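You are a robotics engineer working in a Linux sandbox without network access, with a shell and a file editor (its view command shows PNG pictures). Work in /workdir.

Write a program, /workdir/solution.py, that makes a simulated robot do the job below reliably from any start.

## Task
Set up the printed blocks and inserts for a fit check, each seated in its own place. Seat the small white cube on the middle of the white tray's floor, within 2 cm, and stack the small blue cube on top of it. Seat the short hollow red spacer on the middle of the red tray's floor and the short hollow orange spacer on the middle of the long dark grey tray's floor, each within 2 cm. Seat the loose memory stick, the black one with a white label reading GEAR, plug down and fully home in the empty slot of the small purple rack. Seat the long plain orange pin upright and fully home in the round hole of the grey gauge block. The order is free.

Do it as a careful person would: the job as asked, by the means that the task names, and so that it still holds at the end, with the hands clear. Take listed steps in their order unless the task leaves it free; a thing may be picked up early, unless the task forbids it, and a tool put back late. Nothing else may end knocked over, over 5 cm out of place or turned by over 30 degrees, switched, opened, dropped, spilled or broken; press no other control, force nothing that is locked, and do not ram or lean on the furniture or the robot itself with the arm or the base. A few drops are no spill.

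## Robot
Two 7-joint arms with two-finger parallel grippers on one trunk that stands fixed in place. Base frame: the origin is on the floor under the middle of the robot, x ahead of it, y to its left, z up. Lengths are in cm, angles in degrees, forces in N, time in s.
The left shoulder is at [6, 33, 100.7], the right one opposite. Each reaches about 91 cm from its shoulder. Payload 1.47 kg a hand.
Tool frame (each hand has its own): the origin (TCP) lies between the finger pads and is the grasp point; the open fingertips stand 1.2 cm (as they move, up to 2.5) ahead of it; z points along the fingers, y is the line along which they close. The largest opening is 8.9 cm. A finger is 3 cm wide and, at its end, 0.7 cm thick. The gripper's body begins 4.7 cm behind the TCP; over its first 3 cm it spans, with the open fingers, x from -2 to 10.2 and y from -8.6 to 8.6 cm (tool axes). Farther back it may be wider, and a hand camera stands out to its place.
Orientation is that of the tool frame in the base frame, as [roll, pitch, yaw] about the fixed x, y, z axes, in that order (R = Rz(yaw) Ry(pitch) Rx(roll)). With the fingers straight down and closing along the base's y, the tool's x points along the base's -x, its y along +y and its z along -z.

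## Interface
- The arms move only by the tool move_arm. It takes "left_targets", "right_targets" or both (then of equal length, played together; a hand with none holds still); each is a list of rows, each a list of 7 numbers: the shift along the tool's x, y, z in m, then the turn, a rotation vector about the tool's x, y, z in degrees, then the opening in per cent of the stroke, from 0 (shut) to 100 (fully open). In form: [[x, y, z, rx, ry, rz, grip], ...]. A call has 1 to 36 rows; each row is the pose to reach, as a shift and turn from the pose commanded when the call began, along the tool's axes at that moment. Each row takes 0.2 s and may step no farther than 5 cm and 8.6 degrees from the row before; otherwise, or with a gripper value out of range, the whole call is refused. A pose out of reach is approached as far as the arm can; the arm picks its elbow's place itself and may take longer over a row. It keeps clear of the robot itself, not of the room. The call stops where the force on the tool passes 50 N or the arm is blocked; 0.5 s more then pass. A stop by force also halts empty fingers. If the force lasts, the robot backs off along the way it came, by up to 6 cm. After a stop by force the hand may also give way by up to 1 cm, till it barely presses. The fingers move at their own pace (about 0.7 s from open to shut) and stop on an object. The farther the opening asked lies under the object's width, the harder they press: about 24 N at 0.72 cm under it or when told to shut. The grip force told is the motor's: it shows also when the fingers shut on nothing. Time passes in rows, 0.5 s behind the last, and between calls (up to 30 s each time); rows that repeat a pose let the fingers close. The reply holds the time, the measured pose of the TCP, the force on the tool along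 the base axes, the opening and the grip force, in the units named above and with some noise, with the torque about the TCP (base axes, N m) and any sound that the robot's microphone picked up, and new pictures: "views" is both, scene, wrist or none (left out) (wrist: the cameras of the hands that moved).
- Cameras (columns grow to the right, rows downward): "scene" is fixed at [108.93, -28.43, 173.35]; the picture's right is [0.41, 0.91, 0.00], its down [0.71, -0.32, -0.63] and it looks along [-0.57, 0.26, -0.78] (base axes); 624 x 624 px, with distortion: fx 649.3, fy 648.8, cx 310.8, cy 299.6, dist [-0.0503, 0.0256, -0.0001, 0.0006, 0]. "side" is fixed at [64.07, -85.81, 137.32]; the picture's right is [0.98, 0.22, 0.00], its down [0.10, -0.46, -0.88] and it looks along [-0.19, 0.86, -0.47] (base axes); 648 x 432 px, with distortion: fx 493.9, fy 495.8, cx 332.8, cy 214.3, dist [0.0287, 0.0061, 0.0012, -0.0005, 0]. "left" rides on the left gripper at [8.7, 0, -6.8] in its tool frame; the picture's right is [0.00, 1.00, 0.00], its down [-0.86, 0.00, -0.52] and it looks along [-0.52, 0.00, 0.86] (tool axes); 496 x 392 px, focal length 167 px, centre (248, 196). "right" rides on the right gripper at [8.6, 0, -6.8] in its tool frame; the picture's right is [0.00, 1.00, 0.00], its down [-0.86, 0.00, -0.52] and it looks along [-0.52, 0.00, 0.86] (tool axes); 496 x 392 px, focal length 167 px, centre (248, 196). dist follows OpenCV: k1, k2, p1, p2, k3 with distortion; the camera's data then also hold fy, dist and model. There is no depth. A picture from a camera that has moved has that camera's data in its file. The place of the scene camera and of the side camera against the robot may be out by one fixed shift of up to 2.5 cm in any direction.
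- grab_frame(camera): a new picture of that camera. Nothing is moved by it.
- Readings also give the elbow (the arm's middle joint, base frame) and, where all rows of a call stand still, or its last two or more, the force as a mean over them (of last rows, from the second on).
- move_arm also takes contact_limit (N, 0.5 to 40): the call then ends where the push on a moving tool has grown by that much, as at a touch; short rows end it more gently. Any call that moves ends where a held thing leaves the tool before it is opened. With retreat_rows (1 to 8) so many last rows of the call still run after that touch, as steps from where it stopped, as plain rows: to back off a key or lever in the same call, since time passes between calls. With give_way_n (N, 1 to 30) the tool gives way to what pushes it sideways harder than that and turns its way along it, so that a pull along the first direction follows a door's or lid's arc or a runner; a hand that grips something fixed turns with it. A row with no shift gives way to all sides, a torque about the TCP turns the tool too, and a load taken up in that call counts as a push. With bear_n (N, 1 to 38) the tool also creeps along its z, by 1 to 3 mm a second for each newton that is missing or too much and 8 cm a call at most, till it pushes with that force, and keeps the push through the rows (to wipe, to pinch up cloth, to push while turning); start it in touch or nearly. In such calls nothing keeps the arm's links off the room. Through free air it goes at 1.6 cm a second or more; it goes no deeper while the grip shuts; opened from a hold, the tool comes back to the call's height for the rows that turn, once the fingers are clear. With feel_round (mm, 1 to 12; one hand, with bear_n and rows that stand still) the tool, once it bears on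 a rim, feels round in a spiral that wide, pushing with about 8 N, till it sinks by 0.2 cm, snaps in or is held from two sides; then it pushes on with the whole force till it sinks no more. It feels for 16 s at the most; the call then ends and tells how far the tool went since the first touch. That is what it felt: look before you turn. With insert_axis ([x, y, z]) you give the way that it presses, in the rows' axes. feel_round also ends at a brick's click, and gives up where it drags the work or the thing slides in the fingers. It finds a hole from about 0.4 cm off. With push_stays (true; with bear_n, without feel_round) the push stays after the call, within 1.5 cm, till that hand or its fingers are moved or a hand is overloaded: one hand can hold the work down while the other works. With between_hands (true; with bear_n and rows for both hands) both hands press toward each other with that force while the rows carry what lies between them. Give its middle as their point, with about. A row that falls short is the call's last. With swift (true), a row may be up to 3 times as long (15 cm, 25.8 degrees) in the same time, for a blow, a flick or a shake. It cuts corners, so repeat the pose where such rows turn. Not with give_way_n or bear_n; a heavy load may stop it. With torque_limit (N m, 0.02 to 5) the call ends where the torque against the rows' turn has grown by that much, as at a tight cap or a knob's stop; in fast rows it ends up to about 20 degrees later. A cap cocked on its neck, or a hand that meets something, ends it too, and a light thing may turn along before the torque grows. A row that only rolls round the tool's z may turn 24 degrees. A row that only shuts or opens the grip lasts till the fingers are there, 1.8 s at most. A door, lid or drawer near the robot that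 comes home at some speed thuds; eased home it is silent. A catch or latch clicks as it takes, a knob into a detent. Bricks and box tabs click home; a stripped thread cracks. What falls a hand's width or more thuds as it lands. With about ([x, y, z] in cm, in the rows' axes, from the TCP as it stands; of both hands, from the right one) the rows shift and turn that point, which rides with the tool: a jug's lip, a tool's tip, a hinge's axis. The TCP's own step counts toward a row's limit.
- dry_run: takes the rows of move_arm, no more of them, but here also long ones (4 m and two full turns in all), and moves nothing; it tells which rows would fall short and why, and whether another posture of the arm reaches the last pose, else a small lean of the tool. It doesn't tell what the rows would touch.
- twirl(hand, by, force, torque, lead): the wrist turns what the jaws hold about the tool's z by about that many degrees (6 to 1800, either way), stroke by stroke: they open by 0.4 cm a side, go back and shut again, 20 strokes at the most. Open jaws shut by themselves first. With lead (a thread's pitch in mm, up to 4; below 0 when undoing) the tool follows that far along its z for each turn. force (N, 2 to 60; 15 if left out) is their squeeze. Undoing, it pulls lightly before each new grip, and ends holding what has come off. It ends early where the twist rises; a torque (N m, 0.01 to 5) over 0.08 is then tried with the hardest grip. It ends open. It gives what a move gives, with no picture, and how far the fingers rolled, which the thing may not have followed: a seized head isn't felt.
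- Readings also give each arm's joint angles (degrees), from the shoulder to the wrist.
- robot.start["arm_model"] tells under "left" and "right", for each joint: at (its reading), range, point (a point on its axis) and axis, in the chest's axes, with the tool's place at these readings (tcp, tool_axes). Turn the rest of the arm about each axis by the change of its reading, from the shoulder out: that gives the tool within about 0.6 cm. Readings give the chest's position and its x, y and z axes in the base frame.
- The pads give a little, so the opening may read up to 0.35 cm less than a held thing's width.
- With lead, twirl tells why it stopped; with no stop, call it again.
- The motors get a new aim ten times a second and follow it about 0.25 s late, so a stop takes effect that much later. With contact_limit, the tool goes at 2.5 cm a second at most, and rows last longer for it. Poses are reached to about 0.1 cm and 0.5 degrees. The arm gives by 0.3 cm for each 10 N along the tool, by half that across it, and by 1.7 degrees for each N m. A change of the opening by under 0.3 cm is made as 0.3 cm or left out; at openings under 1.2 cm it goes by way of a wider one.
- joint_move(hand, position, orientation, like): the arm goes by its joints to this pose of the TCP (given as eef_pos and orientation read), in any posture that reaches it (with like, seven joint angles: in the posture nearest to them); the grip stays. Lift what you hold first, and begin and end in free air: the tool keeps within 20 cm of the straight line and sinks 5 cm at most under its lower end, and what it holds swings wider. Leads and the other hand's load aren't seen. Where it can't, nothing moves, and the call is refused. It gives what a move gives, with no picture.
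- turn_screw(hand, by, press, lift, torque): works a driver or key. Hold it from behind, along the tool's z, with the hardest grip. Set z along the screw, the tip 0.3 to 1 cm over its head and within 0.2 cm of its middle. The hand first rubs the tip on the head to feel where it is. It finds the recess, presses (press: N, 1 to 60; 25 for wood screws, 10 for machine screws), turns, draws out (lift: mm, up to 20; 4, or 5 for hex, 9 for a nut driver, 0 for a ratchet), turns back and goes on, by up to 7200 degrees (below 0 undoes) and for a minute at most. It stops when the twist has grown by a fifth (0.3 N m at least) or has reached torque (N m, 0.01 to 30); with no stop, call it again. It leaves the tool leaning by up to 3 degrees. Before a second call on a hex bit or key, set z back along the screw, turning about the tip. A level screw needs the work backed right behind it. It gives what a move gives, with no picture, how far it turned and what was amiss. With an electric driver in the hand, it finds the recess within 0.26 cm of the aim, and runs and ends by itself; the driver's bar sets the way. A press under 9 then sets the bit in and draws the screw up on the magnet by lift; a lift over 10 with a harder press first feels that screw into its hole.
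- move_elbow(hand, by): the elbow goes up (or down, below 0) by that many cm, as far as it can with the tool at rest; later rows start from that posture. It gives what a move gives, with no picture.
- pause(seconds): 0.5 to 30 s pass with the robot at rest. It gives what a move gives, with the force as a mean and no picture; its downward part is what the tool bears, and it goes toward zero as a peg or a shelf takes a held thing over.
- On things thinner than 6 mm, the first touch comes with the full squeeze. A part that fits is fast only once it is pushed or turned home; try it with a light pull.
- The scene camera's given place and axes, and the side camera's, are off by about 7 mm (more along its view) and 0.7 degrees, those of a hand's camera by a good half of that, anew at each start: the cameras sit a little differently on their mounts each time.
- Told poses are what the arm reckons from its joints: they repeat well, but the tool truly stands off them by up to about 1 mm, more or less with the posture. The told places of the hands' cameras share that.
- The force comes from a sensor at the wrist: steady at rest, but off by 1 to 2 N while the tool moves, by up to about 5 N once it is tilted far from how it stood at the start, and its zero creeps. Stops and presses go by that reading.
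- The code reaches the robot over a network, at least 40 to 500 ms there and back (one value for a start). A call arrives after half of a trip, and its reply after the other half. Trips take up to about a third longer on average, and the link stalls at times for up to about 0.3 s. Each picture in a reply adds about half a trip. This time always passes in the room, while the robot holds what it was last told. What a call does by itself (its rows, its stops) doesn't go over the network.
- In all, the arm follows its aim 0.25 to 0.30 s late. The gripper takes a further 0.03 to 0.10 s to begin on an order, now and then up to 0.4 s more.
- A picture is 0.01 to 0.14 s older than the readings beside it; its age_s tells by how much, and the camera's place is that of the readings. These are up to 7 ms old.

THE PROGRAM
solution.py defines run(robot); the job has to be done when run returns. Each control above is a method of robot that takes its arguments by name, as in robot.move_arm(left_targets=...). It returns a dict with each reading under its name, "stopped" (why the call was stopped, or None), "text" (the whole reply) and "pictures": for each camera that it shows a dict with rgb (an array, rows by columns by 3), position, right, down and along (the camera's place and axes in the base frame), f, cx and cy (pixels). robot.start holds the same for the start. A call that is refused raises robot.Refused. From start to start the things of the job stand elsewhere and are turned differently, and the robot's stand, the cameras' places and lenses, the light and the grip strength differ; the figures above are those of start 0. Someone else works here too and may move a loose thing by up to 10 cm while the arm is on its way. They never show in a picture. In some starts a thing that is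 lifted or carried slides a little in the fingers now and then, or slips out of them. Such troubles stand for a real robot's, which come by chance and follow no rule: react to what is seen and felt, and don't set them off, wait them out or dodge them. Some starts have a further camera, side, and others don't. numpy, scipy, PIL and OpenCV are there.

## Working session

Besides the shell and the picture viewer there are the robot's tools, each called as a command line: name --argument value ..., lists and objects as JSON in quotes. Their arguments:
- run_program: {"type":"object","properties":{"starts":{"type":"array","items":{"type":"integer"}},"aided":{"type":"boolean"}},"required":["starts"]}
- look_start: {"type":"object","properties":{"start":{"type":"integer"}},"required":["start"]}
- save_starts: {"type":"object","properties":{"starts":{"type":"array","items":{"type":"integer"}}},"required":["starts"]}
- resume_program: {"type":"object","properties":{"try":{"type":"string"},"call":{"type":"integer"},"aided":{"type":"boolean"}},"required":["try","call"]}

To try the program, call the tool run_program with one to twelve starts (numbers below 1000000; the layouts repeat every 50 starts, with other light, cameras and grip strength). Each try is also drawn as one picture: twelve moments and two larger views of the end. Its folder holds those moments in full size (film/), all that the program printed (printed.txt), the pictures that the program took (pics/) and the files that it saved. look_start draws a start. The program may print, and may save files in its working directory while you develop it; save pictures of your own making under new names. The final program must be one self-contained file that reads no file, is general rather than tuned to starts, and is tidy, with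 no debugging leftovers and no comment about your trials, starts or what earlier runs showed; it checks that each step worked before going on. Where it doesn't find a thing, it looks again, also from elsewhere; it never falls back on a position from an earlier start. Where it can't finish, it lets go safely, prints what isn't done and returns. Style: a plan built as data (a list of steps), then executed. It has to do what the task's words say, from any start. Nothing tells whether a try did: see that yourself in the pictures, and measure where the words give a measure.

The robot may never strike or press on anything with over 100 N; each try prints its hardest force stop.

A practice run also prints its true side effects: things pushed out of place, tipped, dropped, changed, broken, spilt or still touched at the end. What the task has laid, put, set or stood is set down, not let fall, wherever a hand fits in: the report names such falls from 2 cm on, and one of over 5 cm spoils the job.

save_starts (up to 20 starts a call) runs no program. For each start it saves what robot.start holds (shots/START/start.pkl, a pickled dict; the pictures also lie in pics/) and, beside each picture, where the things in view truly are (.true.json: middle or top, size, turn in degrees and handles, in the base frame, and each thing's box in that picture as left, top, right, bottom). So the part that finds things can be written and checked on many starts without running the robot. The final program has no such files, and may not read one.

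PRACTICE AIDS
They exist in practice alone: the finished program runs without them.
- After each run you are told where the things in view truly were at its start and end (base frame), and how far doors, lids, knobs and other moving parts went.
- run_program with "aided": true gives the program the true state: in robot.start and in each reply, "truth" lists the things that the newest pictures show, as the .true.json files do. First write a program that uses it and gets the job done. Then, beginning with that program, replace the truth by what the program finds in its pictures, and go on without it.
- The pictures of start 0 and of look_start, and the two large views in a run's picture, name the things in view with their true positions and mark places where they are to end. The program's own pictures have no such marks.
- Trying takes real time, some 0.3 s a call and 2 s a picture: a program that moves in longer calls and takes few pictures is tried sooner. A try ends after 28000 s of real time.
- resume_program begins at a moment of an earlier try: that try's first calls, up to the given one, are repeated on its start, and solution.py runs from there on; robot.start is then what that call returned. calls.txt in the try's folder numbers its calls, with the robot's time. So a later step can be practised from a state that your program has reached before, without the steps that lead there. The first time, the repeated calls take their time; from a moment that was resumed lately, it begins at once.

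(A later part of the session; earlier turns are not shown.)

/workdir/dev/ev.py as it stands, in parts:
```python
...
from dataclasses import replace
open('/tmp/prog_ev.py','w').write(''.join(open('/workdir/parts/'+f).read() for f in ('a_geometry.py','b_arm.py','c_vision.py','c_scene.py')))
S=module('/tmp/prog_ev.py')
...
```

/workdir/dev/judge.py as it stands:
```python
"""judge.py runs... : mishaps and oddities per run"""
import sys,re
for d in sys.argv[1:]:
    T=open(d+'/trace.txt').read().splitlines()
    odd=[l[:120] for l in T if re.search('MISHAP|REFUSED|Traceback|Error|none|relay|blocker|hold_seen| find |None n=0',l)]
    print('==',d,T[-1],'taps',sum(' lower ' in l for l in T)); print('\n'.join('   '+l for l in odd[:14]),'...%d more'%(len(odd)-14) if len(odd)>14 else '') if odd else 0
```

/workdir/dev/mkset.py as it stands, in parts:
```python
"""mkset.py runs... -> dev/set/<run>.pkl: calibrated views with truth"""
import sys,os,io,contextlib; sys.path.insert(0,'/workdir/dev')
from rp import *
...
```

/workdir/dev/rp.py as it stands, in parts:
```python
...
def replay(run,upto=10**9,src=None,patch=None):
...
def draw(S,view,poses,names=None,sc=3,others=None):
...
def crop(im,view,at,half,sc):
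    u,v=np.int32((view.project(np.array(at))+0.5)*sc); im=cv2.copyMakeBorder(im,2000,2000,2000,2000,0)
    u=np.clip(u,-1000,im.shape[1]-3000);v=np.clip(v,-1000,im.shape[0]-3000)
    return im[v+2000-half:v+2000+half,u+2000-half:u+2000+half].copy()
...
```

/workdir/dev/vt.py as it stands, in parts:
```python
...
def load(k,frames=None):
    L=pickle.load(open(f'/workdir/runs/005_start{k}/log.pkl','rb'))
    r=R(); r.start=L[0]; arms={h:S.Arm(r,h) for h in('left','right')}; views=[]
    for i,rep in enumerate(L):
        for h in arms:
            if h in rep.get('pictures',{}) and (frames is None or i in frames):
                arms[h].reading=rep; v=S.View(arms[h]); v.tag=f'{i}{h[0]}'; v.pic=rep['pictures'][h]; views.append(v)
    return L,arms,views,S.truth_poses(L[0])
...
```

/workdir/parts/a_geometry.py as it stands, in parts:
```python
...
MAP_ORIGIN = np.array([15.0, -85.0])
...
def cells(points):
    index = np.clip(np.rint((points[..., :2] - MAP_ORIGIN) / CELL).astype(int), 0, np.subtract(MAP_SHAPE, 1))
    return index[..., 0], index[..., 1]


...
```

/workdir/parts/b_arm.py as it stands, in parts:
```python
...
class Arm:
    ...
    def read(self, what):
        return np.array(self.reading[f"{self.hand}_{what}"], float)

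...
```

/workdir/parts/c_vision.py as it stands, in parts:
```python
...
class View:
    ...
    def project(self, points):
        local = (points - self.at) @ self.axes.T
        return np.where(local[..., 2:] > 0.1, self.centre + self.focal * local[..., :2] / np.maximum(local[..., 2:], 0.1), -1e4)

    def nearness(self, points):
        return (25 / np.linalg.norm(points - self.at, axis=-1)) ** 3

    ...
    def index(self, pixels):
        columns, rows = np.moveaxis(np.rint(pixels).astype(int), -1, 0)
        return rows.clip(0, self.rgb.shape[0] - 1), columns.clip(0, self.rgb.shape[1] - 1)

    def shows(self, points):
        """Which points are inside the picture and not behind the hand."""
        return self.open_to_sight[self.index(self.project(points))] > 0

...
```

run_program --starts '[57,59,60,61]' --aided true

```text
start 57: the program ran to its end; ended at 326 s after 168 calls; force stops 0; side effects: none; picture: runs/011_start57/film.png
truly, at the start (base frame, cm): printed test cube middle [36.8, 15.3, 91.0], turned 16.0 degrees; finished parts tray top [69.2, -1.0, 90.3], turned 101.0 degrees; printed test cube middle [49.5, -1.0, 91.0], turned -112.0 degrees; printed spacer middle [44.0, -35.9, 91.0], turned -99.0 degrees; scrap tray top [64.3, -26.2, 90.3], turned 68.0 degrees; printed spacer middle [38.1, -14.4, 91.0], turned -117.0 degrees; small prints tray top [48.8, 34.7, 90.3], turned 30.0 degrees; memory stick middle [49.1, 7.0, 93.9], turned -90.0 degrees; left rack slot top [50.0, -13.3, 90.4], turned -90.0 degrees; printed test pin middle [47.2, 15.8, 93.0], turned 159.0 degrees; gauge bore top [50.0, 8.0, 90.5], turned -90.0 degrees; bore gauge middle [50.0, 8.0, 91.7], turned -90.0 degrees; memory stick middle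 [50.0, -16.7, 93.0], turned -90.0 degrees; small prints tray middle [48.8, 34.7, 91.2], turned 30.0 degrees; stick rack middle [50.0, -15.0, 90.7], turned -90.0 degrees; printer purge button middle [76.9, 21.5, 105.2], slid to -0.0 (shut 0.0, open 0.2)
truly, at the end (base frame, cm): printed test cube middle [69.2, -0.9, 91.4], turned -65.0 degrees; finished parts tray top [69.2, -1.0, 90.3], turned 101.0 degrees; printed test cube middle [69.2, -0.9, 93.4], turned -124.0 degrees; printed spacer middle [64.3, -26.1, 91.4], turned -103.0 degrees; scrap tray top [64.3, -26.2, 90.3], turned 68.0 degrees; printed spacer middle [48.8, 34.7, 91.4], turned -111.0 degrees; small prints tray top [48.8, 34.7, 90.3], turned 30.0 degrees; memory stick middle [50.0, -13.4, 93.0], turned 90.0 degrees; left rack slot top [50.0, -13.3, 90.4], turned -90.0 degrees; printed test pin middle [50.1, 8.0, 93.5], turned 161.0 degrees; gauge bore top [50.1, 8.0, 90.5], turned -92.0 degrees; small prints tray middle [48.8, 34.7, 91.2], turned 30.0 degrees
truly, parts that move: printer purge button slides from 0 (shut) to 2 (open) mm: -0 at the start, -0 to -0 on the way, -0 at the end; printer print button slides from 0 (shut) to 2 (open) mm: -0 at the start, -0 to -0 on the way, -0 at the end; printer heat button slides from 0 (shut) to 2 (open) mm: -0 at the start, -0 to -0 on the way, -0 at the end; printer stop button slides from 0 (shut) to 2 (open) mm: -0 at the start, -0 to -0 on the way, -0 at the end; printer unload button slides from 0 (shut) to 2 (open) mm: -0 at the start, -0 to -0 on the way, -0 at the end; printer home button slides from 0 (shut) to 2 (open) mm: -0 at the start, -0 to -0 on the way, -0 at the end; printer power switch turns from -12 (shut) to 12 (open) degrees: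 12 at the start, 12 to 12 on the way, 12 at the end; printer load button slides from 0 (shut) to 2 (open) mm: -0 at the start, -0 to -0 on the way, -0 at the end
Everything is seated.

start 59: the program ran to its end; ended at 603 s after 277 calls; force stops 0; side effects: spacer tipped; picture: runs/011_start59/film.png
truly, at the start (base frame, cm): printed test cube middle [43.7, 3.5, 91.0], turned -97.0 degrees; finished parts tray top [66.9, -10.5, 90.3], turned -177.0 degrees; printed test cube middle [46.3, -10.8, 91.0], turned 176.0 degrees; printed spacer middle [47.9, -41.7, 91.0], turned -37.0 degrees; scrap tray top [64.5, -32.6, 90.3], turned -157.0 degrees; printed spacer middle [40.9, -25.7, 91.0], turned 156.0 degrees; small prints tray top [47.4, 34.2, 90.3], turned 73.0 degrees; memory stick middle [49.1, 2.0, 93.9], turned -90.0 degrees; left rack slot top [50.0, -18.3, 90.4], turned -90.0 degrees; printed test pin middle [63.3, 2.6, 93.0], turned -27.0 degrees; gauge bore top [50.0, 3.0, 90.5], turned -90.0 degrees; memory stick middle [50.0, -21.7, 93.0], turned -90.0 degrees; bore gauge middle [50.0, 3.0, 91.7], turned -90.0 degrees; stick rack middle [50.0, -20.0, 90.7], turned -90.0 degrees; small prints tray middle [47.4, 34.2, 91.2], turned 73.0 degrees; printer purge button middle [76.9, 16.5, 105.2], slid to -0.0 (shut 0.0, open 0.2)
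truly, at the end (base frame, cm): printed test cube middle [66.9, -10.6, 91.4], turned -103.0 degrees; finished parts tray top [66.9, -10.5, 90.3], turned -177.0 degrees; printed test cube middle [67.0, -10.7, 93.4], turned -178.0 degrees; printed spacer middle [64.5, -32.7, 91.4], turned -37.0 degrees; scrap tray top [64.5, -32.6, 90.3], turned -157.0 degrees; printed spacer middle [47.4, 34.2, 91.4], turned -86.0 degrees; small prints tray top [47.4, 34.2, 90.3], turned 73.0 degrees; memory stick middle [50.0, -18.3, 93.0], turned 90.0 degrees; left rack slot top [50.0, -18.4, 90.4], turned -90.0 degrees; printed test pin middle [50.0, 3.0, 93.5], turned -34.0 degrees; gauge bore top [50.0, 3.0, 90.5], turned -90.0 degrees; small prints tray middle [47.4, 34.2, 91.2], turned 73.0 degrees
truly, parts that move: printer purge button slides from 0 (shut) to 2 (open) mm: -0 at the start, -0 to -0 on the way, -0 at the end; printer print button slides from 0 (shut) to 2 (open) mm: -0 at the start, -0 to -0 on the way, -0 at the end; printer home button slides from 0 (shut) to 2 (open) mm: -0 at the start, -0 to -0 on the way, -0 at the end; printer heat button slides from 0 (shut) to 2 (open) mm: -0 at the start, -0 to -0 on the way, -0 at the end; printer unload button slides from 0 (shut) to 2 (open) mm: -0 at the start, -0 to -0 on the way, -0 at the end; printer power switch turns from -12 (shut) to 12 (open) degrees: 12 at the start, 12 to 12 on the way, 12 at the end; printer stop button slides from 0 (shut) to 2 (open) mm: -0 at the start, -0 to -0 on the way, -0 at the end; printer bed out button slides from 0 (shut) to 2 (open) mm: -0 at the start, -0 to -0 on the way, -0 at the end
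red spacer: the fingers did not close on the red spacer
orange spacer: stopped in row 10 (left hand): the held thing left the tool; the commanded pose is now the measured one
Everything is seated.

start 60: the program ran to its end; ended at 367 s after 199 calls; force stops 0; side effects: none; picture: runs/011_start60/film.png
truly, at the start (base frame, cm): printed test cube middle [41.2, -3.9, 91.0], turned -17.0 degrees; finished parts tray top [62.7, 0.2, 90.3], turned 92.0 degrees; printed test cube middle [46.2, -7.4, 91.0], turned 43.0 degrees; printed spacer middle [59.1, -45.4, 91.0], turned 175.0 degrees; scrap tray top [67.4, -28.4, 90.3], turned -161.0 degrees; printed spacer middle [40.5, -24.3, 91.0], turned 67.0 degrees; small prints tray top [50.2, 29.7, 90.3], turned -171.0 degrees; memory stick middle [49.1, 7.0, 93.9], turned -90.0 degrees; left rack slot top [50.0, -13.3, 90.4], turned -90.0 degrees; printed test pin middle [48.7, -2.8, 93.0], turned -55.0 degrees; gauge bore top [50.0, 8.0, 90.5], turned -90.0 degrees; memory stick middle [50.0, -16.7, 93.0], turned -90.0 degrees; bore gauge middle [50.0, 8.0, 91.7], turned -90.0 degrees; stick rack middle [50.0, -15.0, 90.7], turned -90.0 degrees; small prints tray middle [50.2, 29.7, 91.2], turned -171.0 degrees; finished parts tray middle [62.7, 0.2, 91.5], turned 92.0 degrees
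truly, at the end (base frame, cm): printed test cube middle [62.7, 0.3, 91.4], turned -13.0 degrees; finished parts tray top [62.7, 0.2, 90.3], turned 92.0 degrees; printed test cube middle [62.7, 0.4, 93.4], turned 47.0 degrees; printed spacer middle [67.5, -28.4, 91.4], turned -176.0 degrees; scrap tray top [67.4, -28.4, 90.3], turned -161.0 degrees; printed spacer middle [50.3, 29.7, 91.4], turned 69.0 degrees; small prints tray top [50.2, 29.7, 90.3], turned -171.0 degrees; memory stick middle [49.8, -13.3, 93.0], turned 90.0 degrees; left rack slot top [49.9, -13.4, 90.4], turned -90.0 degrees; printed test pin middle [50.0, 8.0, 93.5], turned -59.0 degrees; gauge bore top [50.0, 8.0, 90.5], turned -91.0 degrees; small prints tray middle [50.2, 29.7, 91.2], turned -171.0 degrees
truly, parts that move: printer print button slides from 0 (shut) to 2 (open) mm: -0 at the start, -0 to -0 on the way, -0 at the end; printer heat button slides from 0 (shut) to 2 (open) mm: -0 at the start, -0 to -0 on the way, -0 at the end; printer purge button slides from 0 (shut) to 2 (open) mm: -0 at the start, -0 to -0 on the way, -0 at the end; printer stop button slides from 0 (shut) to 2 (open) mm: -0 at the start, -0 to -0 on the way, -0 at the end; printer bed out button slides from 0 (shut) to 2 (open) mm: -0 at the start, -0 to -0 on the way, -0 at the end; dryer start button slides from 0 (shut) to 2 (open) mm: -0 at the start, -0 to -0 on the way, -0 at the end; printer unload button slides from 0 (shut) to 2 (open) mm: -0 at the start, -0 to -0 on the way, -0 at the end; printer power switch turns from -12 (shut) to 12 (open) degrees: 12 at the start, 12 to 12 on the way, 12 at the end
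white cube: stopped in row 4 (left hand): the held thing left the tool; the commanded pose is now the measured one
Everything is seated.

start 61: the program ran to its end; ended at 354 s after 187 calls; force stops 0; side effects: none; picture: runs/011_start61/film.png
truly, at the start (base frame, cm): printed test cube middle [41.9, 7.2, 91.0], turned -170.0 degrees; finished parts tray top [68.0, -3.5, 90.3], turned -90.0 degrees; printed test cube middle [58.1, -24.9, 91.0], turned -83.0 degrees; printed spacer middle [46.1, -35.0, 91.0], turned 163.0 degrees; scrap tray top [67.0, -26.0, 90.3], turned -90.0 degrees; printed spacer middle [38.0, -1.6, 91.0], turned -92.0 degrees; small prints tray top [48.5, 27.8, 90.3], turned 154.0 degrees; memory stick middle [49.1, 7.0, 93.9], turned -90.0 degrees; left rack slot top [50.0, -13.3, 90.4], turned -90.0 degrees; printed test pin middle [37.1, 8.0, 93.0], turned 116.0 degrees; gauge bore top [50.0, 8.0, 90.5], turned -90.0 degrees; memory stick middle [50.0, -16.7, 93.0], turned -90.0 degrees; stick rack middle [50.0, -15.0, 90.7], turned -90.0 degrees; bore gauge middle [50.0, 8.0, 91.7], turned -90.0 degrees; small prints tray middle [48.5, 27.8, 91.2], turned 154.0 degrees; scrap tray middle [67.0, -26.0, 91.7], turned -90.0 degrees
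truly, at the end (base frame, cm): printed test cube middle [68.0, -3.4, 91.4], turned 120.0 degrees; finished parts tray top [68.0, -3.5, 90.3], turned -90.0 degrees; printed test cube middle [68.0, -3.3, 93.4], turned -75.0 degrees; printed spacer middle [67.1, -25.9, 91.4], turned 170.0 degrees; scrap tray top [67.0, -26.0, 90.3], turned -90.0 degrees; printed spacer middle [48.6, 27.8, 91.4], turned -79.0 degrees; small prints tray top [48.5, 27.8, 90.3], turned 154.0 degrees; memory stick middle [49.9, -13.3, 93.0], turned 90.0 degrees; left rack slot top [50.0, -13.4, 90.4], turned -90.0 degrees; printed test pin middle [50.0, 8.1, 93.5], turned 121.0 degrees; gauge bore top [50.0, 8.1, 90.5], turned -90.0 degrees; small prints tray middle [48.5, 27.8, 91.2], turned 154.0 degrees
truly, parts that move: printer print button slides from 0 (shut) to 2 (open) mm: -0 at the start, -0 to -0 on the way, -0 at the end; printer heat button slides from 0 (shut) to 2 (open) mm: -0 at the start, -0 to -0 on the way, -0 at the end; printer purge button slides from 0 (shut) to 2 (open) mm: -0 at the start, -0 to -0 on the way, -0 at the end; printer unload button slides from 0 (shut) to 2 (open) mm: -0 at the start, -0 to -0 on the way, -0 at the end; printer home button slides from 0 (shut) to 2 (open) mm: -0 at the start, -0 to -0 on the way, -0 at the end; printer power switch turns from -12 (shut) to 12 (open) degrees: 12 at the start, 12 to 12 on the way, 12 at the end; printer load button slides from 0 (shut) to 2 (open) mm: -0 at the start, -0 to -0 on the way, -0 at the end; printer stop button slides from 0 (shut) to 2 (open) mm: -0 at the start, -0 to -0 on the way, -0 at the end
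Everything is seated.
```

```bash
cd /workdir && python3 dev/judge.py runs/011_*; cat runs/011_start59/trace.txt | cut -c1-170; python3 dev/timeline.py runs/011_start59 | grep -v "force on the tool" | cut -c1-220
```

```text
== runs/011_start57 169 cpu 29 taps 14
== runs/011_start59 278 cpu 36 taps 26
   67 MISHAP take the fingers did not close on the red spacer
   79 find red spacer 0.75 (40.09 -47.62 90.88 h34 l0) n=2
   113 MISHAP bring stopped in row 10 (left hand): the held thing left the tool; the commanded pose is now the measured one
   127 find orange spacer 0.77 (41.03 -19.42 90.87 h12 l0) n=2
   166 hold_seen stick (-0.49 0.00 -3.39 h0 l40) -> (-0.57 0.00 -3.96 h0 l41)
   237 check stick 0.33/0.43 None n=0
   257 find stick 0.49 (49.89 -18.25 92.95 h-1 l0) n=2 
== runs/011_start60 200 cpu 30 taps 15
   27 MISHAP bring stopped in row 4 (left hand): the held thing left the tool; the commanded pose is now the measured one
   40 find white cube 0.64 (42.23 -4.08 91.04 h76 l0) n=2 
== runs/011_start61 188 cpu 30 taps 19
   54 hold_seen blue cube (-0.02 0.00 -2.54 h0 l-30) -> (0.02 -0.00 -2.66 h0 l-30)
   98 hold_seen orange spacer (-0.50 0.00 -2.27 h0 l-30) -> (-0.52 0.00 -2.14 h0 l-30) 
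9 discover bench 89.83 white tray:0.83 red tray:0.73 dark tray:0.84 gauge:0.51 rack:0.61
16 discover bench 89.89 pin:0.77 stick:0.59 white cube:0.65 blue cube:0.60 red spacer:0.59 orange spacer:0.55
21 check white cube 0.75/0.76 (43.63 3.48 90.91 h83 l0) n=7
24 lower right None
26 take white cube right (42.94 3.57 93.13 h-7 l30) hold (-0.50 0.00 -2.27 h0 l-30) play 1.1
31 check white tray 0.83/0.71 (66.80 -10.54 91.38 h93 l0) n=6
33 bring (66.80 -10.54 91.23 h348 l0) hand (66.11 -10.39 93.44 h-12 l30) bench 89.88
34 lower right 0.06
38 check white cube 0.75/0.75 (66.79 -10.56 91.23 h348 l0) n=1
42 check blue cube 0.66/0.66 (46.22 -10.80 90.88 h-4 l0) n=8
45 lower right None
47 take blue cube right (45.52 -10.76 93.10 h-4 l30) hold (-0.50 0.00 -2.27 h0 l-30) play 1.1
52 check white cube 0.90/0.90 (66.80 -10.57 91.23 h347 l0) n=2
54 bring (66.80 -10.57 93.23 h362 l0) hand (66.11 -10.60 95.45 h2 l30) bench 89.88
55 lower right 0.04
59 check blue cube 0.68/0.67 (66.90 -10.66 93.23 h362 l0) n=1
63 check red spacer 0.72/0.72 (47.78 -41.72 90.88 h31 l0) n=5
66 lower right None
67 MISHAP take the fingers did not close on the red spacer
73 check red tray 0.87/0.86 (64.37 -32.57 91.63 h113 l0) n=6
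79 find red spacer 0.75 (40.09 -47.62 90.88 h34 l0) n=2
83 check red spacer 0.76/0.77 (40.10 -47.60 90.88 h21 l0) n=3
86 lower right None
88 take red spacer right (39.45 -47.86 93.10 h21 l30) hold (-0.50 0.00 -2.27 h0 l-30) play 1.1
92 check red tray 0.90/0.84 (64.38 -32.56 91.65 h113 l0) n=7
95 bring (64.38 -32.56 91.25 h383 l0) hand (63.74 -32.84 93.46 h23 l30) bench 89.90
96 lower right 0.06
100 check red spacer 0.76/0.78 (64.38 -32.68 91.25 h383 l0) n=1
105 check orange spacer 0.85/0.84 (40.80 -25.72 90.91 h-17 l0) n=8
108 lower left None
110 take orange spacer left (40.47 -25.11 93.12 h-62 l30) hold (-0.50 0.00 -2.27 h0 l-30) play 1.1
113 MISHAP bring stopped in row 10 (left hand): the held thing left the tool; the commanded pose is now the measured one
120 check dark tray 0.93/0.92 (47.37 34.16 91.12 h163 l0) n=6
127 find orange spacer 0.77 (41.03 -19.42 90.87 h12 l0) n=2
132 check orange spacer 0.81/0.82 (41.03 -19.43 90.88 h11 l0) n=3
135 lower left None
137 take orange spacer left (40.72 -18.80 93.09 h-64 l30) hold (-0.50 0.00 -2.27 h0 l-30) play 1.1
142 check dark tray 0.91/0.75 (47.38 34.16 91.11 h163 l0) n=7
145 bring (47.38 34.16 91.21 h373 l0) hand (46.70 34.00 93.43 h13 l30) bench 89.86
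146 lower left 0.07
150 check orange spacer 0.74/0.74 (47.34 34.14 91.21 h369 l0) n=1
156 check stick 0.75/0.75 (49.09 1.99 93.77 h-0 l90) n=7
159 lower left -0.18
162 take stick left (46.81 2.00 96.32 h-0 l50) hold (-0.49 0.00 -3.39 h0 l40) play 1.1
166 hold_seen stick (-0.49 0.00 -3.39 h0 l40) -> (-0.57 0.00 -3.96 h0 l41)
166 check rack 0.59/0.26 (49.91 -20.01 90.62 h0 l0) n=8
170 bring (49.90 -18.31 92.92 h180 l0) hand (46.89 -18.32 95.56 h-180 l-41) bench 89.92
172 lower left 0.91
175 lower left 0.93
178 lower left 0.91
181 lower left 0.92
184 lower left 0.91
187 lower left 0.91
190 lower left 0.92
193 lower left 0.92
196 lower left 0.93
199 lower left 0.92
202 lower left -0.09
203 lower left -0.02
207 check stick 0.62/0.61 (50.56 -18.33 92.92 h183 l0) n=1
213 check pin 0.81/0.81 (63.23 2.55 92.93 h22 l0) n=7
216 lower left None
218 take pin left (62.90 2.69 96.23 h-23 l15) hold (-0.50 0.00 -3.28 h0 l-15) play 1.1
222 check gauge 0.64/0.70 (49.93 2.94 91.69 h-0 l0) n=7
224 bring (49.93 2.94 93.44 h330 l0) hand (49.61 3.12 96.74 h-30 l15) bench 89.94
226 lower left 0.02
227 lower left 0.0
231 check pin 0.82/0.64 (50.04 2.89 93.44 h331 l0) n=1
234 check pin 0.79/0.60 (50.01 2.90 93.44 h341 l0) n=2
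234 check gauge 0.67/0.68 (49.92 2.93 91.69 h-0 l0) n=8
237 check stick 0.33/0.43 None n=0
237 check rack 0.44/0.44 (49.90 -20.02 90.64 h0 l0) n=9
240 check orange spacer 0.72/0.71 (47.35 34.13 91.29 h384 l0) n=2
240 check dark tray 0.92/0.92 (47.36 34.15 91.19 h163 l0) n=8
245 check red spacer 0.76/0.72 (64.38 -32.71 91.30 h384 l0) n=2
245 check red tray 0.87/0.87 (64.37 -32.58 91.70 h113 l0) n=8
248 check blue cube 0.59/0.59 (66.86 -10.67 93.29 h362 l0) n=2
248 check white cube  (66.77 -10.57 91.29 h347 l0) n=2
251 check white cube  (66.77 -10.57 91.29 h347 l0) n=2
251 check white tray 0.76/0.65 (66.79 -10.53 91.45 h93 l0) n=7
257 find stick 0.49 (49.89 -18.25 92.95 h-1 l0) n=2
260 check pin 0.78/0.60 (49.98 2.93 93.45 h340 l0) n=3
260 check gauge 0.57/0.58 (49.92 2.93 91.70 h0 l0) n=9
263 check stick 0.51/0.45 (49.88 -18.23 92.95 h-1 l0) n=3
263 check rack 0.57/0.57 (49.90 -20.02 90.65 h0 l0) n=10
267 check orange spacer 0.71/0.71 (47.37 34.13 91.30 h383 l0) n=3
267 check dark tray 0.93/0.93 (47.35 34.15 91.20 h163 l0) n=9
271 check red spacer 0.77/0.73 (64.38 -32.71 91.30 h391 l0) n=3
271 check red tray 0.89/0.89 (64.38 -32.57 91.70 h113 l0) n=9
274 check blue cube 0.62/0.63 (66.87 -10.68 93.30 h362 l0) n=3
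274 check white cube  (66.77 -10.58 91.30 h348 l0) n=2
277 check white cube  (66.77 -10.58 91.30 h348 l0) n=2
277 check white tray 0.76/0.64 (66.79 -10.53 91.45 h93 l0) n=8
278 cpu 36
== runs/011_start59
65   moved R [ 47.9 -41.7  91. ] -> [ 40.2 -47.6  91. ] yaw -38.0 tilt 0 hand right [ 47.1 -41.5  93.1]
112 left t 249.5 stopped in row 10 (left hand): the held thing left the tool; the comma [ 41.1 -10.9  97.2] {}
112   moved O [ 40.8 -25.7  95.2] -> [ 41.1 -19.4  91. ] yaw -162.0 tilt 180 hand left [ 41.1 -10.9  97.2]
150 dry left  row 10, 11 (row 10: joint 7 at its end (1 is at the shoulder); short by 0.2 cm and 24.0 degrees; another posture of the arm reache
165   slide stick [-0.4 -0.   3.3] [-0.3  0.   3.6] tilt 0 move_arm ['left_targets', 'views']
lowest elbow 113.89
```

View /workdir/runs/011_start59/film.png

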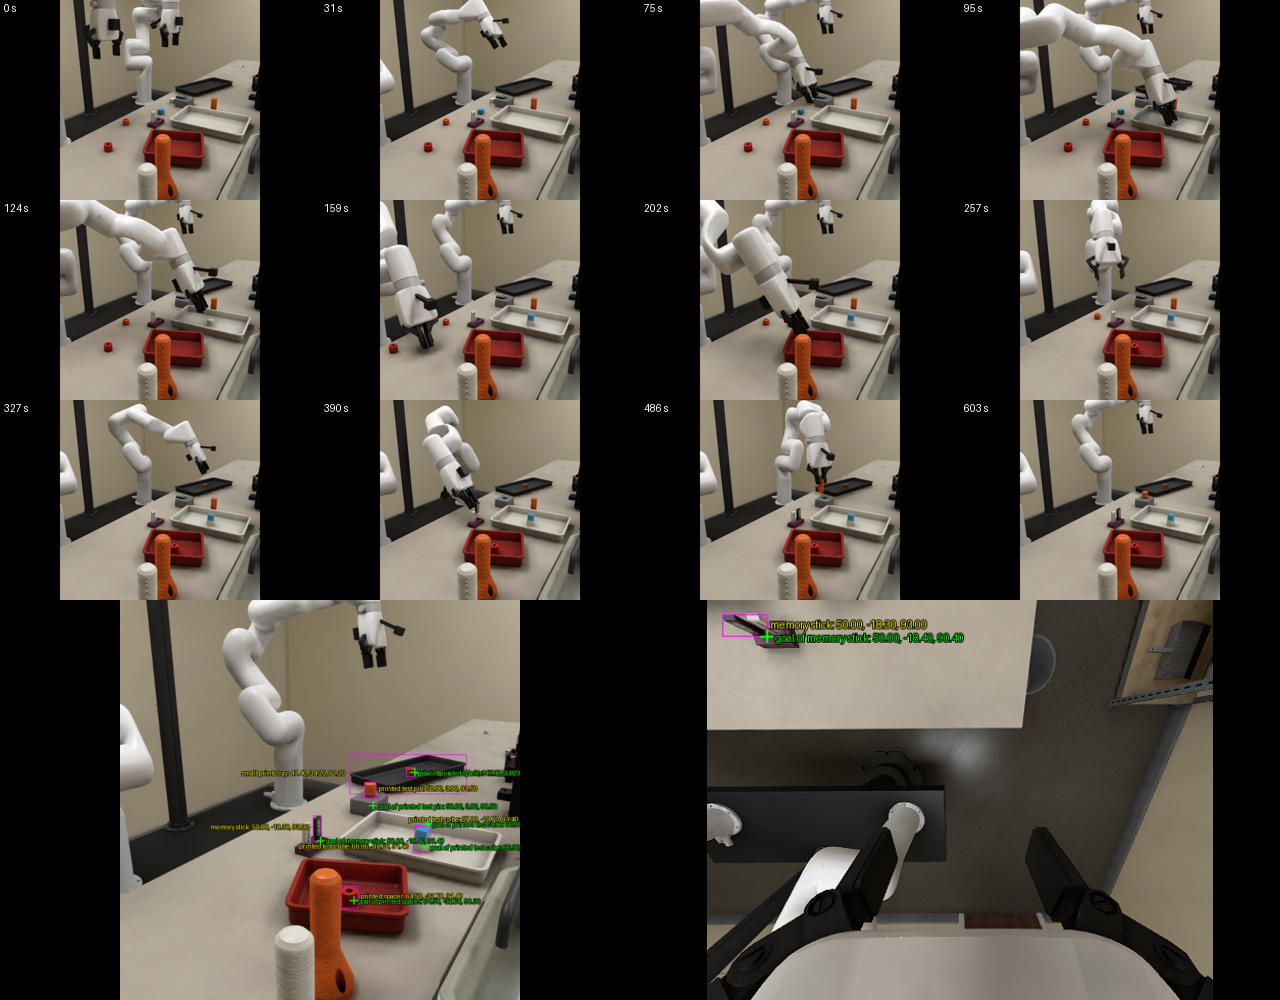

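```bash
cd /workdir && cat > /tmp/a1.py <<'EOF'
import sys; sys.path.insert(0,'/workdir/dev')
from rp import *
S,job,log=replay('runs/011_start59')
tiles=[]
for call,at in ((105,(40.9,-25.7,91)),(132,(41.1,-19.4,91)),(150,(47.4,34.2,91.4)),(100,(64.5,-32.7,91.4))):
    v=[v for v in S.VIEWS if v.call==call or v.call==call-1][-1]
    im=draw(S,v,{},sc=6); tiles.append(crop(im,v,at,150,6))
cv2.imwrite('g.png',np.hstack(tiles))
EOF
python3 /tmp/a1.py; for d in runs/*; do [ -f $d/log.pkl ] && python3 dev/timeline.py $d 2>/dev/null | grep -E "^==|slide|moved|left the tool" | cut -c1-170; done | grep -B1 -E "slide|moved" | grep -v "^--" | head -90; cat dev/timeline.py
```

```text
red spacer: the fingers did not close on the red spacer
orange spacer: stopped in row 10 (left hand): the held thing left the tool; the commanded pose is now the measured one
Everything is seated.
20 left t 41.7 stopped in row 2 (left hand): the held thing left the tool; the comman [44.8 14.6 99.1] {}
20   moved W [45.2 14.1 93.1] -> [44.2 15.3 91. ] yaw -132.0 tilt 0 hand left [44.8 14.6 99.1]
133   moved pin [36.2 -2.7 93. ] -> [36.1 -2.7 95.1] yaw -3.0 tilt 0 hand left [35.9 -2.4 98.3]
77 left t 114.8 stopped in row 7 (left hand): the held thing left the tool; the comman [41.5 17.4 97.2] {}
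77   moved O [36.8  0.3 95. ] -> [40.3 11.4 91. ] yaw 121.0 tilt 0 hand left [41.5 17.4 97.2]
172 left t 208.3 stopped in row 3 (left hand): the held thing left the tool; the comman [ 40.    4.2 103.1] {}
172   moved stick [42.   3.  92.4] -> [45.5  4.5 90.4] yaw 22.0 tilt 90 hand left [ 40.    4.2 103.1]
188   slide pin [-0.5  0.   3.3] [-0.6  0.   3.5] tilt 1 move_arm ['left_targets']
== runs/007_start3
36   moved B [56.5 -4.6 91. ] -> [62.2 -9.4 91. ] yaw 64.0 tilt 0 hand left [55.7 -4.4 93.2]
20 left t 41.2 stopped in row 1 (left hand): the held thing left the tool; the comman [41.2 12.3 95.8] {}
70   moved R [ 36.1 -33.3  91. ] -> [ 34.3 -40.6  91. ] yaw -167.0 tilt 0 hand right [ 35.8 -33.9  93.3]
131   slide stick [-0.7 -0.   3.3] [-0.5  0.1  3.5] tilt 0 grab_frame ['camera']
133   slide stick [-0.5  0.1  3.5] [-0.6  0.   3.3] tilt 0 move_arm ['right_targets']
76 left t 133.8 stopped in row 2 (left hand): the held thing left the tool; the comman [ 51.  -27.8 100.2] {}
76   moved O [ 51.8 -28.2  93.1] -> [ 52.  -27.9  91. ] yaw -148.0 tilt 0 hand left [ 51.  -27.8 100.2]
26 right t 72.0 stopped in row 2 (right hand): the held thing left the tool; the comma [46.   4.2 99.1] {}
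26   moved W [46.7  4.1 92.5] -> [45.6  4.3 91. ] yaw 97.0 tilt 0 hand right [46.   4.2 99.1]
44 right t 100.4 stopped in row 9 (right hand): the held thing left the tool; the comma [65.4 -7.6 99.2] {}
44   moved W [45.6  4.3 96.8] -> [56.2 -5.5 91. ] yaw 67.0 tilt 90 hand right [65.4 -7.6 99.2]
== runs/009_start50
156   moved R [ 50.1 -31.9  91. ] -> [ 41.2 -36.3  91. ] yaw 136.0 tilt 0 hand right [ 49.4 -32.   93.3]
== runs/009_start52
62   moved R [ 54.9 -42.   91. ] -> [ 56.1 -48.6  91. ] yaw 143.0 tilt 0 hand right [ 54.3 -42.   93.2]
== runs/009_start54
42   moved B [ 55.9 -28.9  91. ] -> [ 48.  -31.3  91. ] yaw 117.0 tilt 0 hand right [ 55.3 -29.2  93.2]
== runs/010_start100
26   moved W [41.6 -0.3 92.4] -> [41.7 -0.3 96.8] yaw 11.0 tilt 0 hand right [41.  -0.5 99.1]
== runs/010_start101
65   moved R [ 47.  -34.3  92.4] -> [ 47.1 -34.3  96. ] yaw 18.0 tilt 0 hand right [ 46.4 -34.4  98.4]
108   moved stick [49.1  7.  99.7] -> [ 50.  -13.3  95.3] yaw 91.0 tilt 5 hand left [ 47.3 -13.3 102.1]
109 left t 216.7 stopped in row 1 (left hand): the held thing left the tool; the comman [ 47.3 -13.3 102.1] {}
109   moved stick [ 50.  -13.3  95.3] -> [ 54.9 -10.2  90.4] yaw -174.0 tilt 90 hand left [ 47.3 -13.3 102.1]
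== runs/010_start57
43   moved B [49.5 -1.  91. ] -> [57.4  4.2 91. ] yaw -111.0 tilt 0 hand right [49.2 -1.6 93.2]
== runs/010_start58
62   moved R [ 42.9 -32.9  91. ] -> [ 34.7 -32.8  91. ] yaw 70.0 tilt 0 hand right [ 42.4 -32.4  93.1]
== runs/010_start60
48   slide B [-0.5 -0.1  2.3] [-0.7  0.   2.5] tilt 0 move_arm ['right_targets']
== runs/010_start61
28   slide pin [ 1.9 -4.6  1.6] [ 0.9 -4.6  2.8] tilt 0 move_arm ['right_targets']
77   moved R [ 46.1 -35.   91. ] -> [ 48.7 -41.7  91. ] yaw 165.0 tilt 0 hand right [ 45.5 -34.6  93.1]
== runs/010_start62
27   slide W [-0.4  0.1  2.1] [-0.6  0.   2.4] tilt 0 move_arm ['right_targets']
86   slide O [-0.4  0.1  2.2] [-0.3  0.   1.9] tilt 1 move_arm ['left_targets']
110   slide stick [-0.5  0.   3.4] [-0.2 -0.1  3.5] tilt 1 move_arm ['left_targets']
== runs/010_start63
42   moved B [ 61.1 -11.5  91. ] -> [ 61.1 -20.2  91. ] yaw 130.0 tilt 0 hand left [ 60.9 -11.2  92.8]
== runs/011_start59
65   moved R [ 47.9 -41.7  91. ] -> [ 40.2 -47.6  91. ] yaw -38.0 tilt 0 hand right [ 47.1 -41.5  93.1]
112 left t 249.5 stopped in row 10 (left hand): the held thing left the tool; the comma [ 41.1 -10.9  97.2] {}
112   moved O [ 40.8 -25.7  95.2] -> [ 41.1 -19.4  91. ] yaw -162.0 tilt 180 hand left [ 41.1 -10.9  97.2]
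165   slide stick [-0.4 -0.   3.3] [-0.3  0.   3.6] tilt 0 move_arm ['left_targets', 'views']
26 left t 60.1 stopped in row 4 (left hand): the held thing left the tool; the comman [ 40.5  -3.8 100.8] {}
26   moved W [41.2 -3.9 92.5] -> [42.2 -4.1 91. ] yaw -14.0 tilt 0 hand left [ 40.5  -3.8 100.8]
== runs/011_start61
25   slide pin [ 1.9 -4.6  1.6] [ 0.9 -4.5  2.8] tilt 0 move_arm ['right_targets']
import sys,pickle,numpy as np
from scipy.spatial.transform import Rotation as Ro
np.set_printoptions(precision=1,suppress=True)
def things(r):
    T=r.get('truth',[]); by=lambda n:[t for t in T if t['name']==n and 'centre' in t]; o={}
    for names,key in ((('W','B'),'printed test cube'),(('R','O'),'printed spacer'),(('stick','knob'),'memory stick'),(('pin',),'printed test pin'),(('gauge',),'bore gauge'),(('rack',),'stick rack')):
        if len(by(key))==len(names): o.update(zip(names,by(key)))
    return o
for d in sys.argv[1:]:
    L=pickle.load(open(d+'/log.pkl','rb')); print('==',d); last={}; hold={}; minel=999
    for i,(n,kw,r) in enumerate(L):
        if 'left_eef_pos' in r: rd=r; minel=min(minel,r['left_elbow'][2],r['right_elbow'][2])
        h=next((h for h in('left','right') if h+'_targets' in kw),None)
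        st=r.get('stopped')
        if n=='dry_run':
            for k,v in r.items():
                if 'short' in k: print(i,'dry',k[:5],str(v)[:130])
            continue
        if st and 'touch' not in st and 'contact' not in st: print(i,h,'t',r['time'],st[:70],np.array(r[h+'_eef_pos']),{k:v for k,v in r.items() if 'sound' in k})
        for k,t in things(r).items():
            c=np.array(t['centre']); hh=[h for h in('left','right') if np.linalg.norm(c-rd[h+'_eef_pos'])<5.5 and rd[h+'_grasp_force']>8 and rd[h+'_grip_width']>1]
            if hh and k in('W','B','R','O','stick','pin'):
                R=Ro.from_euler('xyz',rd[hh[0]+'_orientation'],degrees=True).as_matrix(); loc=(c-rd[hh[0]+'_eef_pos'])@R
                if k in hold and np.linalg.norm(hold[k]-loc)>0.22: print(i,'  slide',k,hold[k],loc,'tilt',t['tilt'],n,list(kw))
                if k not in hold or np.linalg.norm(hold[k]-loc)>0.22: hold[k]=loc
            else:
                hold.pop(k,None)
                if k in last and np.linalg.norm(last[k]-c)>0.45: print(i,'  moved',k,last[k],'->',c,'yaw',t['yaw'],'tilt',t['tilt'],'hand',h,np.array(rd[(h or 'left')+'_eef_pos']))
            last[k]=c
    print('lowest elbow',minel)
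```

View /workdir/g.png

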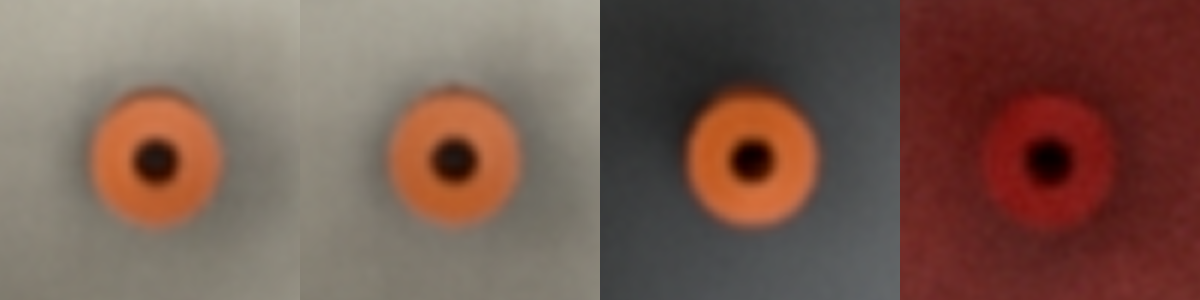

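```bash
cd /workdir && cat > /tmp/ed.py <<'EOF'
def sub(path, old, new, count=1):
    s=open(path).read()
    assert s.count(old)>=1, (path, old)
    if count==1: assert s.count(old)==1, (path, old, s.count(old))
    open(path,'w').write(s.replace(old,new))
A,B,V,S,J=['/workdir/parts/'+n+'.py' for n in ('a_geometry','b_arm','c_vision','c_scene','d_job')]
EOF
cat > /tmp/a2.py <<'EOF'
import sys; sys.path.insert(0,'/workdir/dev')
from rp import *
S,job,log=replay('runs/011_start59',17)
top=job.scene.top; xs=np.flatnonzero(top[:,400:450].mean(1)>0.5); print('x range',S.MAP_ORIGIN[0]+xs[[0,-1]]*S.CELL)
for r in ('57','59','60','61'):
    L=pickle.load(open('runs/011_start'+r+'/log.pkl','rb'))
    print(r,[ (i,np.round(x[2][h+'_eef_pos']).tolist()) for i,x in enumerate(L) for h in ('left','right') if isinstance(x[2],dict) and x[2].get(h+'_grasp_force',0)>10 and x[2][h+'_eef_pos'][0]<38.5])
EOF
python3 /tmp/a2.py; ls runs/011_start59; ls runs
```

```text
x range [34.  84.8]
57 [(24, [37.0, 15.0, 93.0]), (25, [37.0, 15.0, 95.0]), (27, [37.0, 15.0, 99.0]), (89, [38.0, -14.0, 93.0]), (90, [38.0, -14.0, 95.0]), (92, [38.0, -14.0, 101.0])]
59 []
60 []
61 [(91, [38.0, -1.0, 93.0]), (92, [38.0, -1.0, 95.0]), (94, [38.0, -1.0, 101.0]), (152, [37.0, 8.0, 96.0]), (153, [37.0, 8.0, 98.0]), (155, [37.0, 8.0, 101.0])]
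calls.txt
film
film.png
log.pkl
pics
printed.txt
solution.py
trace.txt
002_start0
003_start0
004_start0
005_start1
005_start10
005_start11
005_start12
005_start2
005_start3
005_start4
005_start5
005_start6
005_start7
005_start8
005_start9
006_start0
007_start1
007_start2
007_start3
007_start4
007_start5
007_start6
008_start6
009_start50
009_start51
009_start52
009_start53
009_start54
009_start55
010_start100
010_start101
010_start102
010_start57
010_start58
010_start59
010_start60
010_start61
010_start62
010_start63
011_start57
011_start59
011_start60
011_start61
```

```bash
cd /workdir && cat > /tmp/a3.py <<'EOF'
import sys; sys.path.insert(0,'/workdir/dev')
from rp import *
out=[]
for run in ('011_start59','011_start61'):
    S,job,log=replay('runs/'+run,17)
    x,y=np.meshgrid(np.arange(95,15,-0.2),np.arange(85,-85,-0.2),indexing='ij'); P=np.dstack([x,y,0*x+job.scene.bench])
    best=np.zeros(x.shape); im=np.zeros(x.shape+(3,),np.uint8)
    for v in S.VIEWS:
        w=v.nearness(P)*v.shows(P); c=v.raw[v.index(v.project(P))]; m=w>best; im[m]=c[m][:,::-1]; best=np.maximum(best,w)
    top=job.scene.top[S.cells(P)]; e=cv2.Canny(top*255,50,100)>0; im[e]=(0,255,0)
    cl=cv2.Canny(np.uint8(job.scene.clutter[S.cells(P)]>0)*255,50,100)>0; im[cl]=(0,0,255)
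    for xx in (30,35,40): im[int((95-xx)/0.2),::6]=(255,255,0)
    out.append(im)
cv2.imwrite('g.png',cv2.resize(np.vstack(out),None,fx=1.4,fy=1.4))
EOF
python3 /tmp/a3.py
```

```text
(no output)
```

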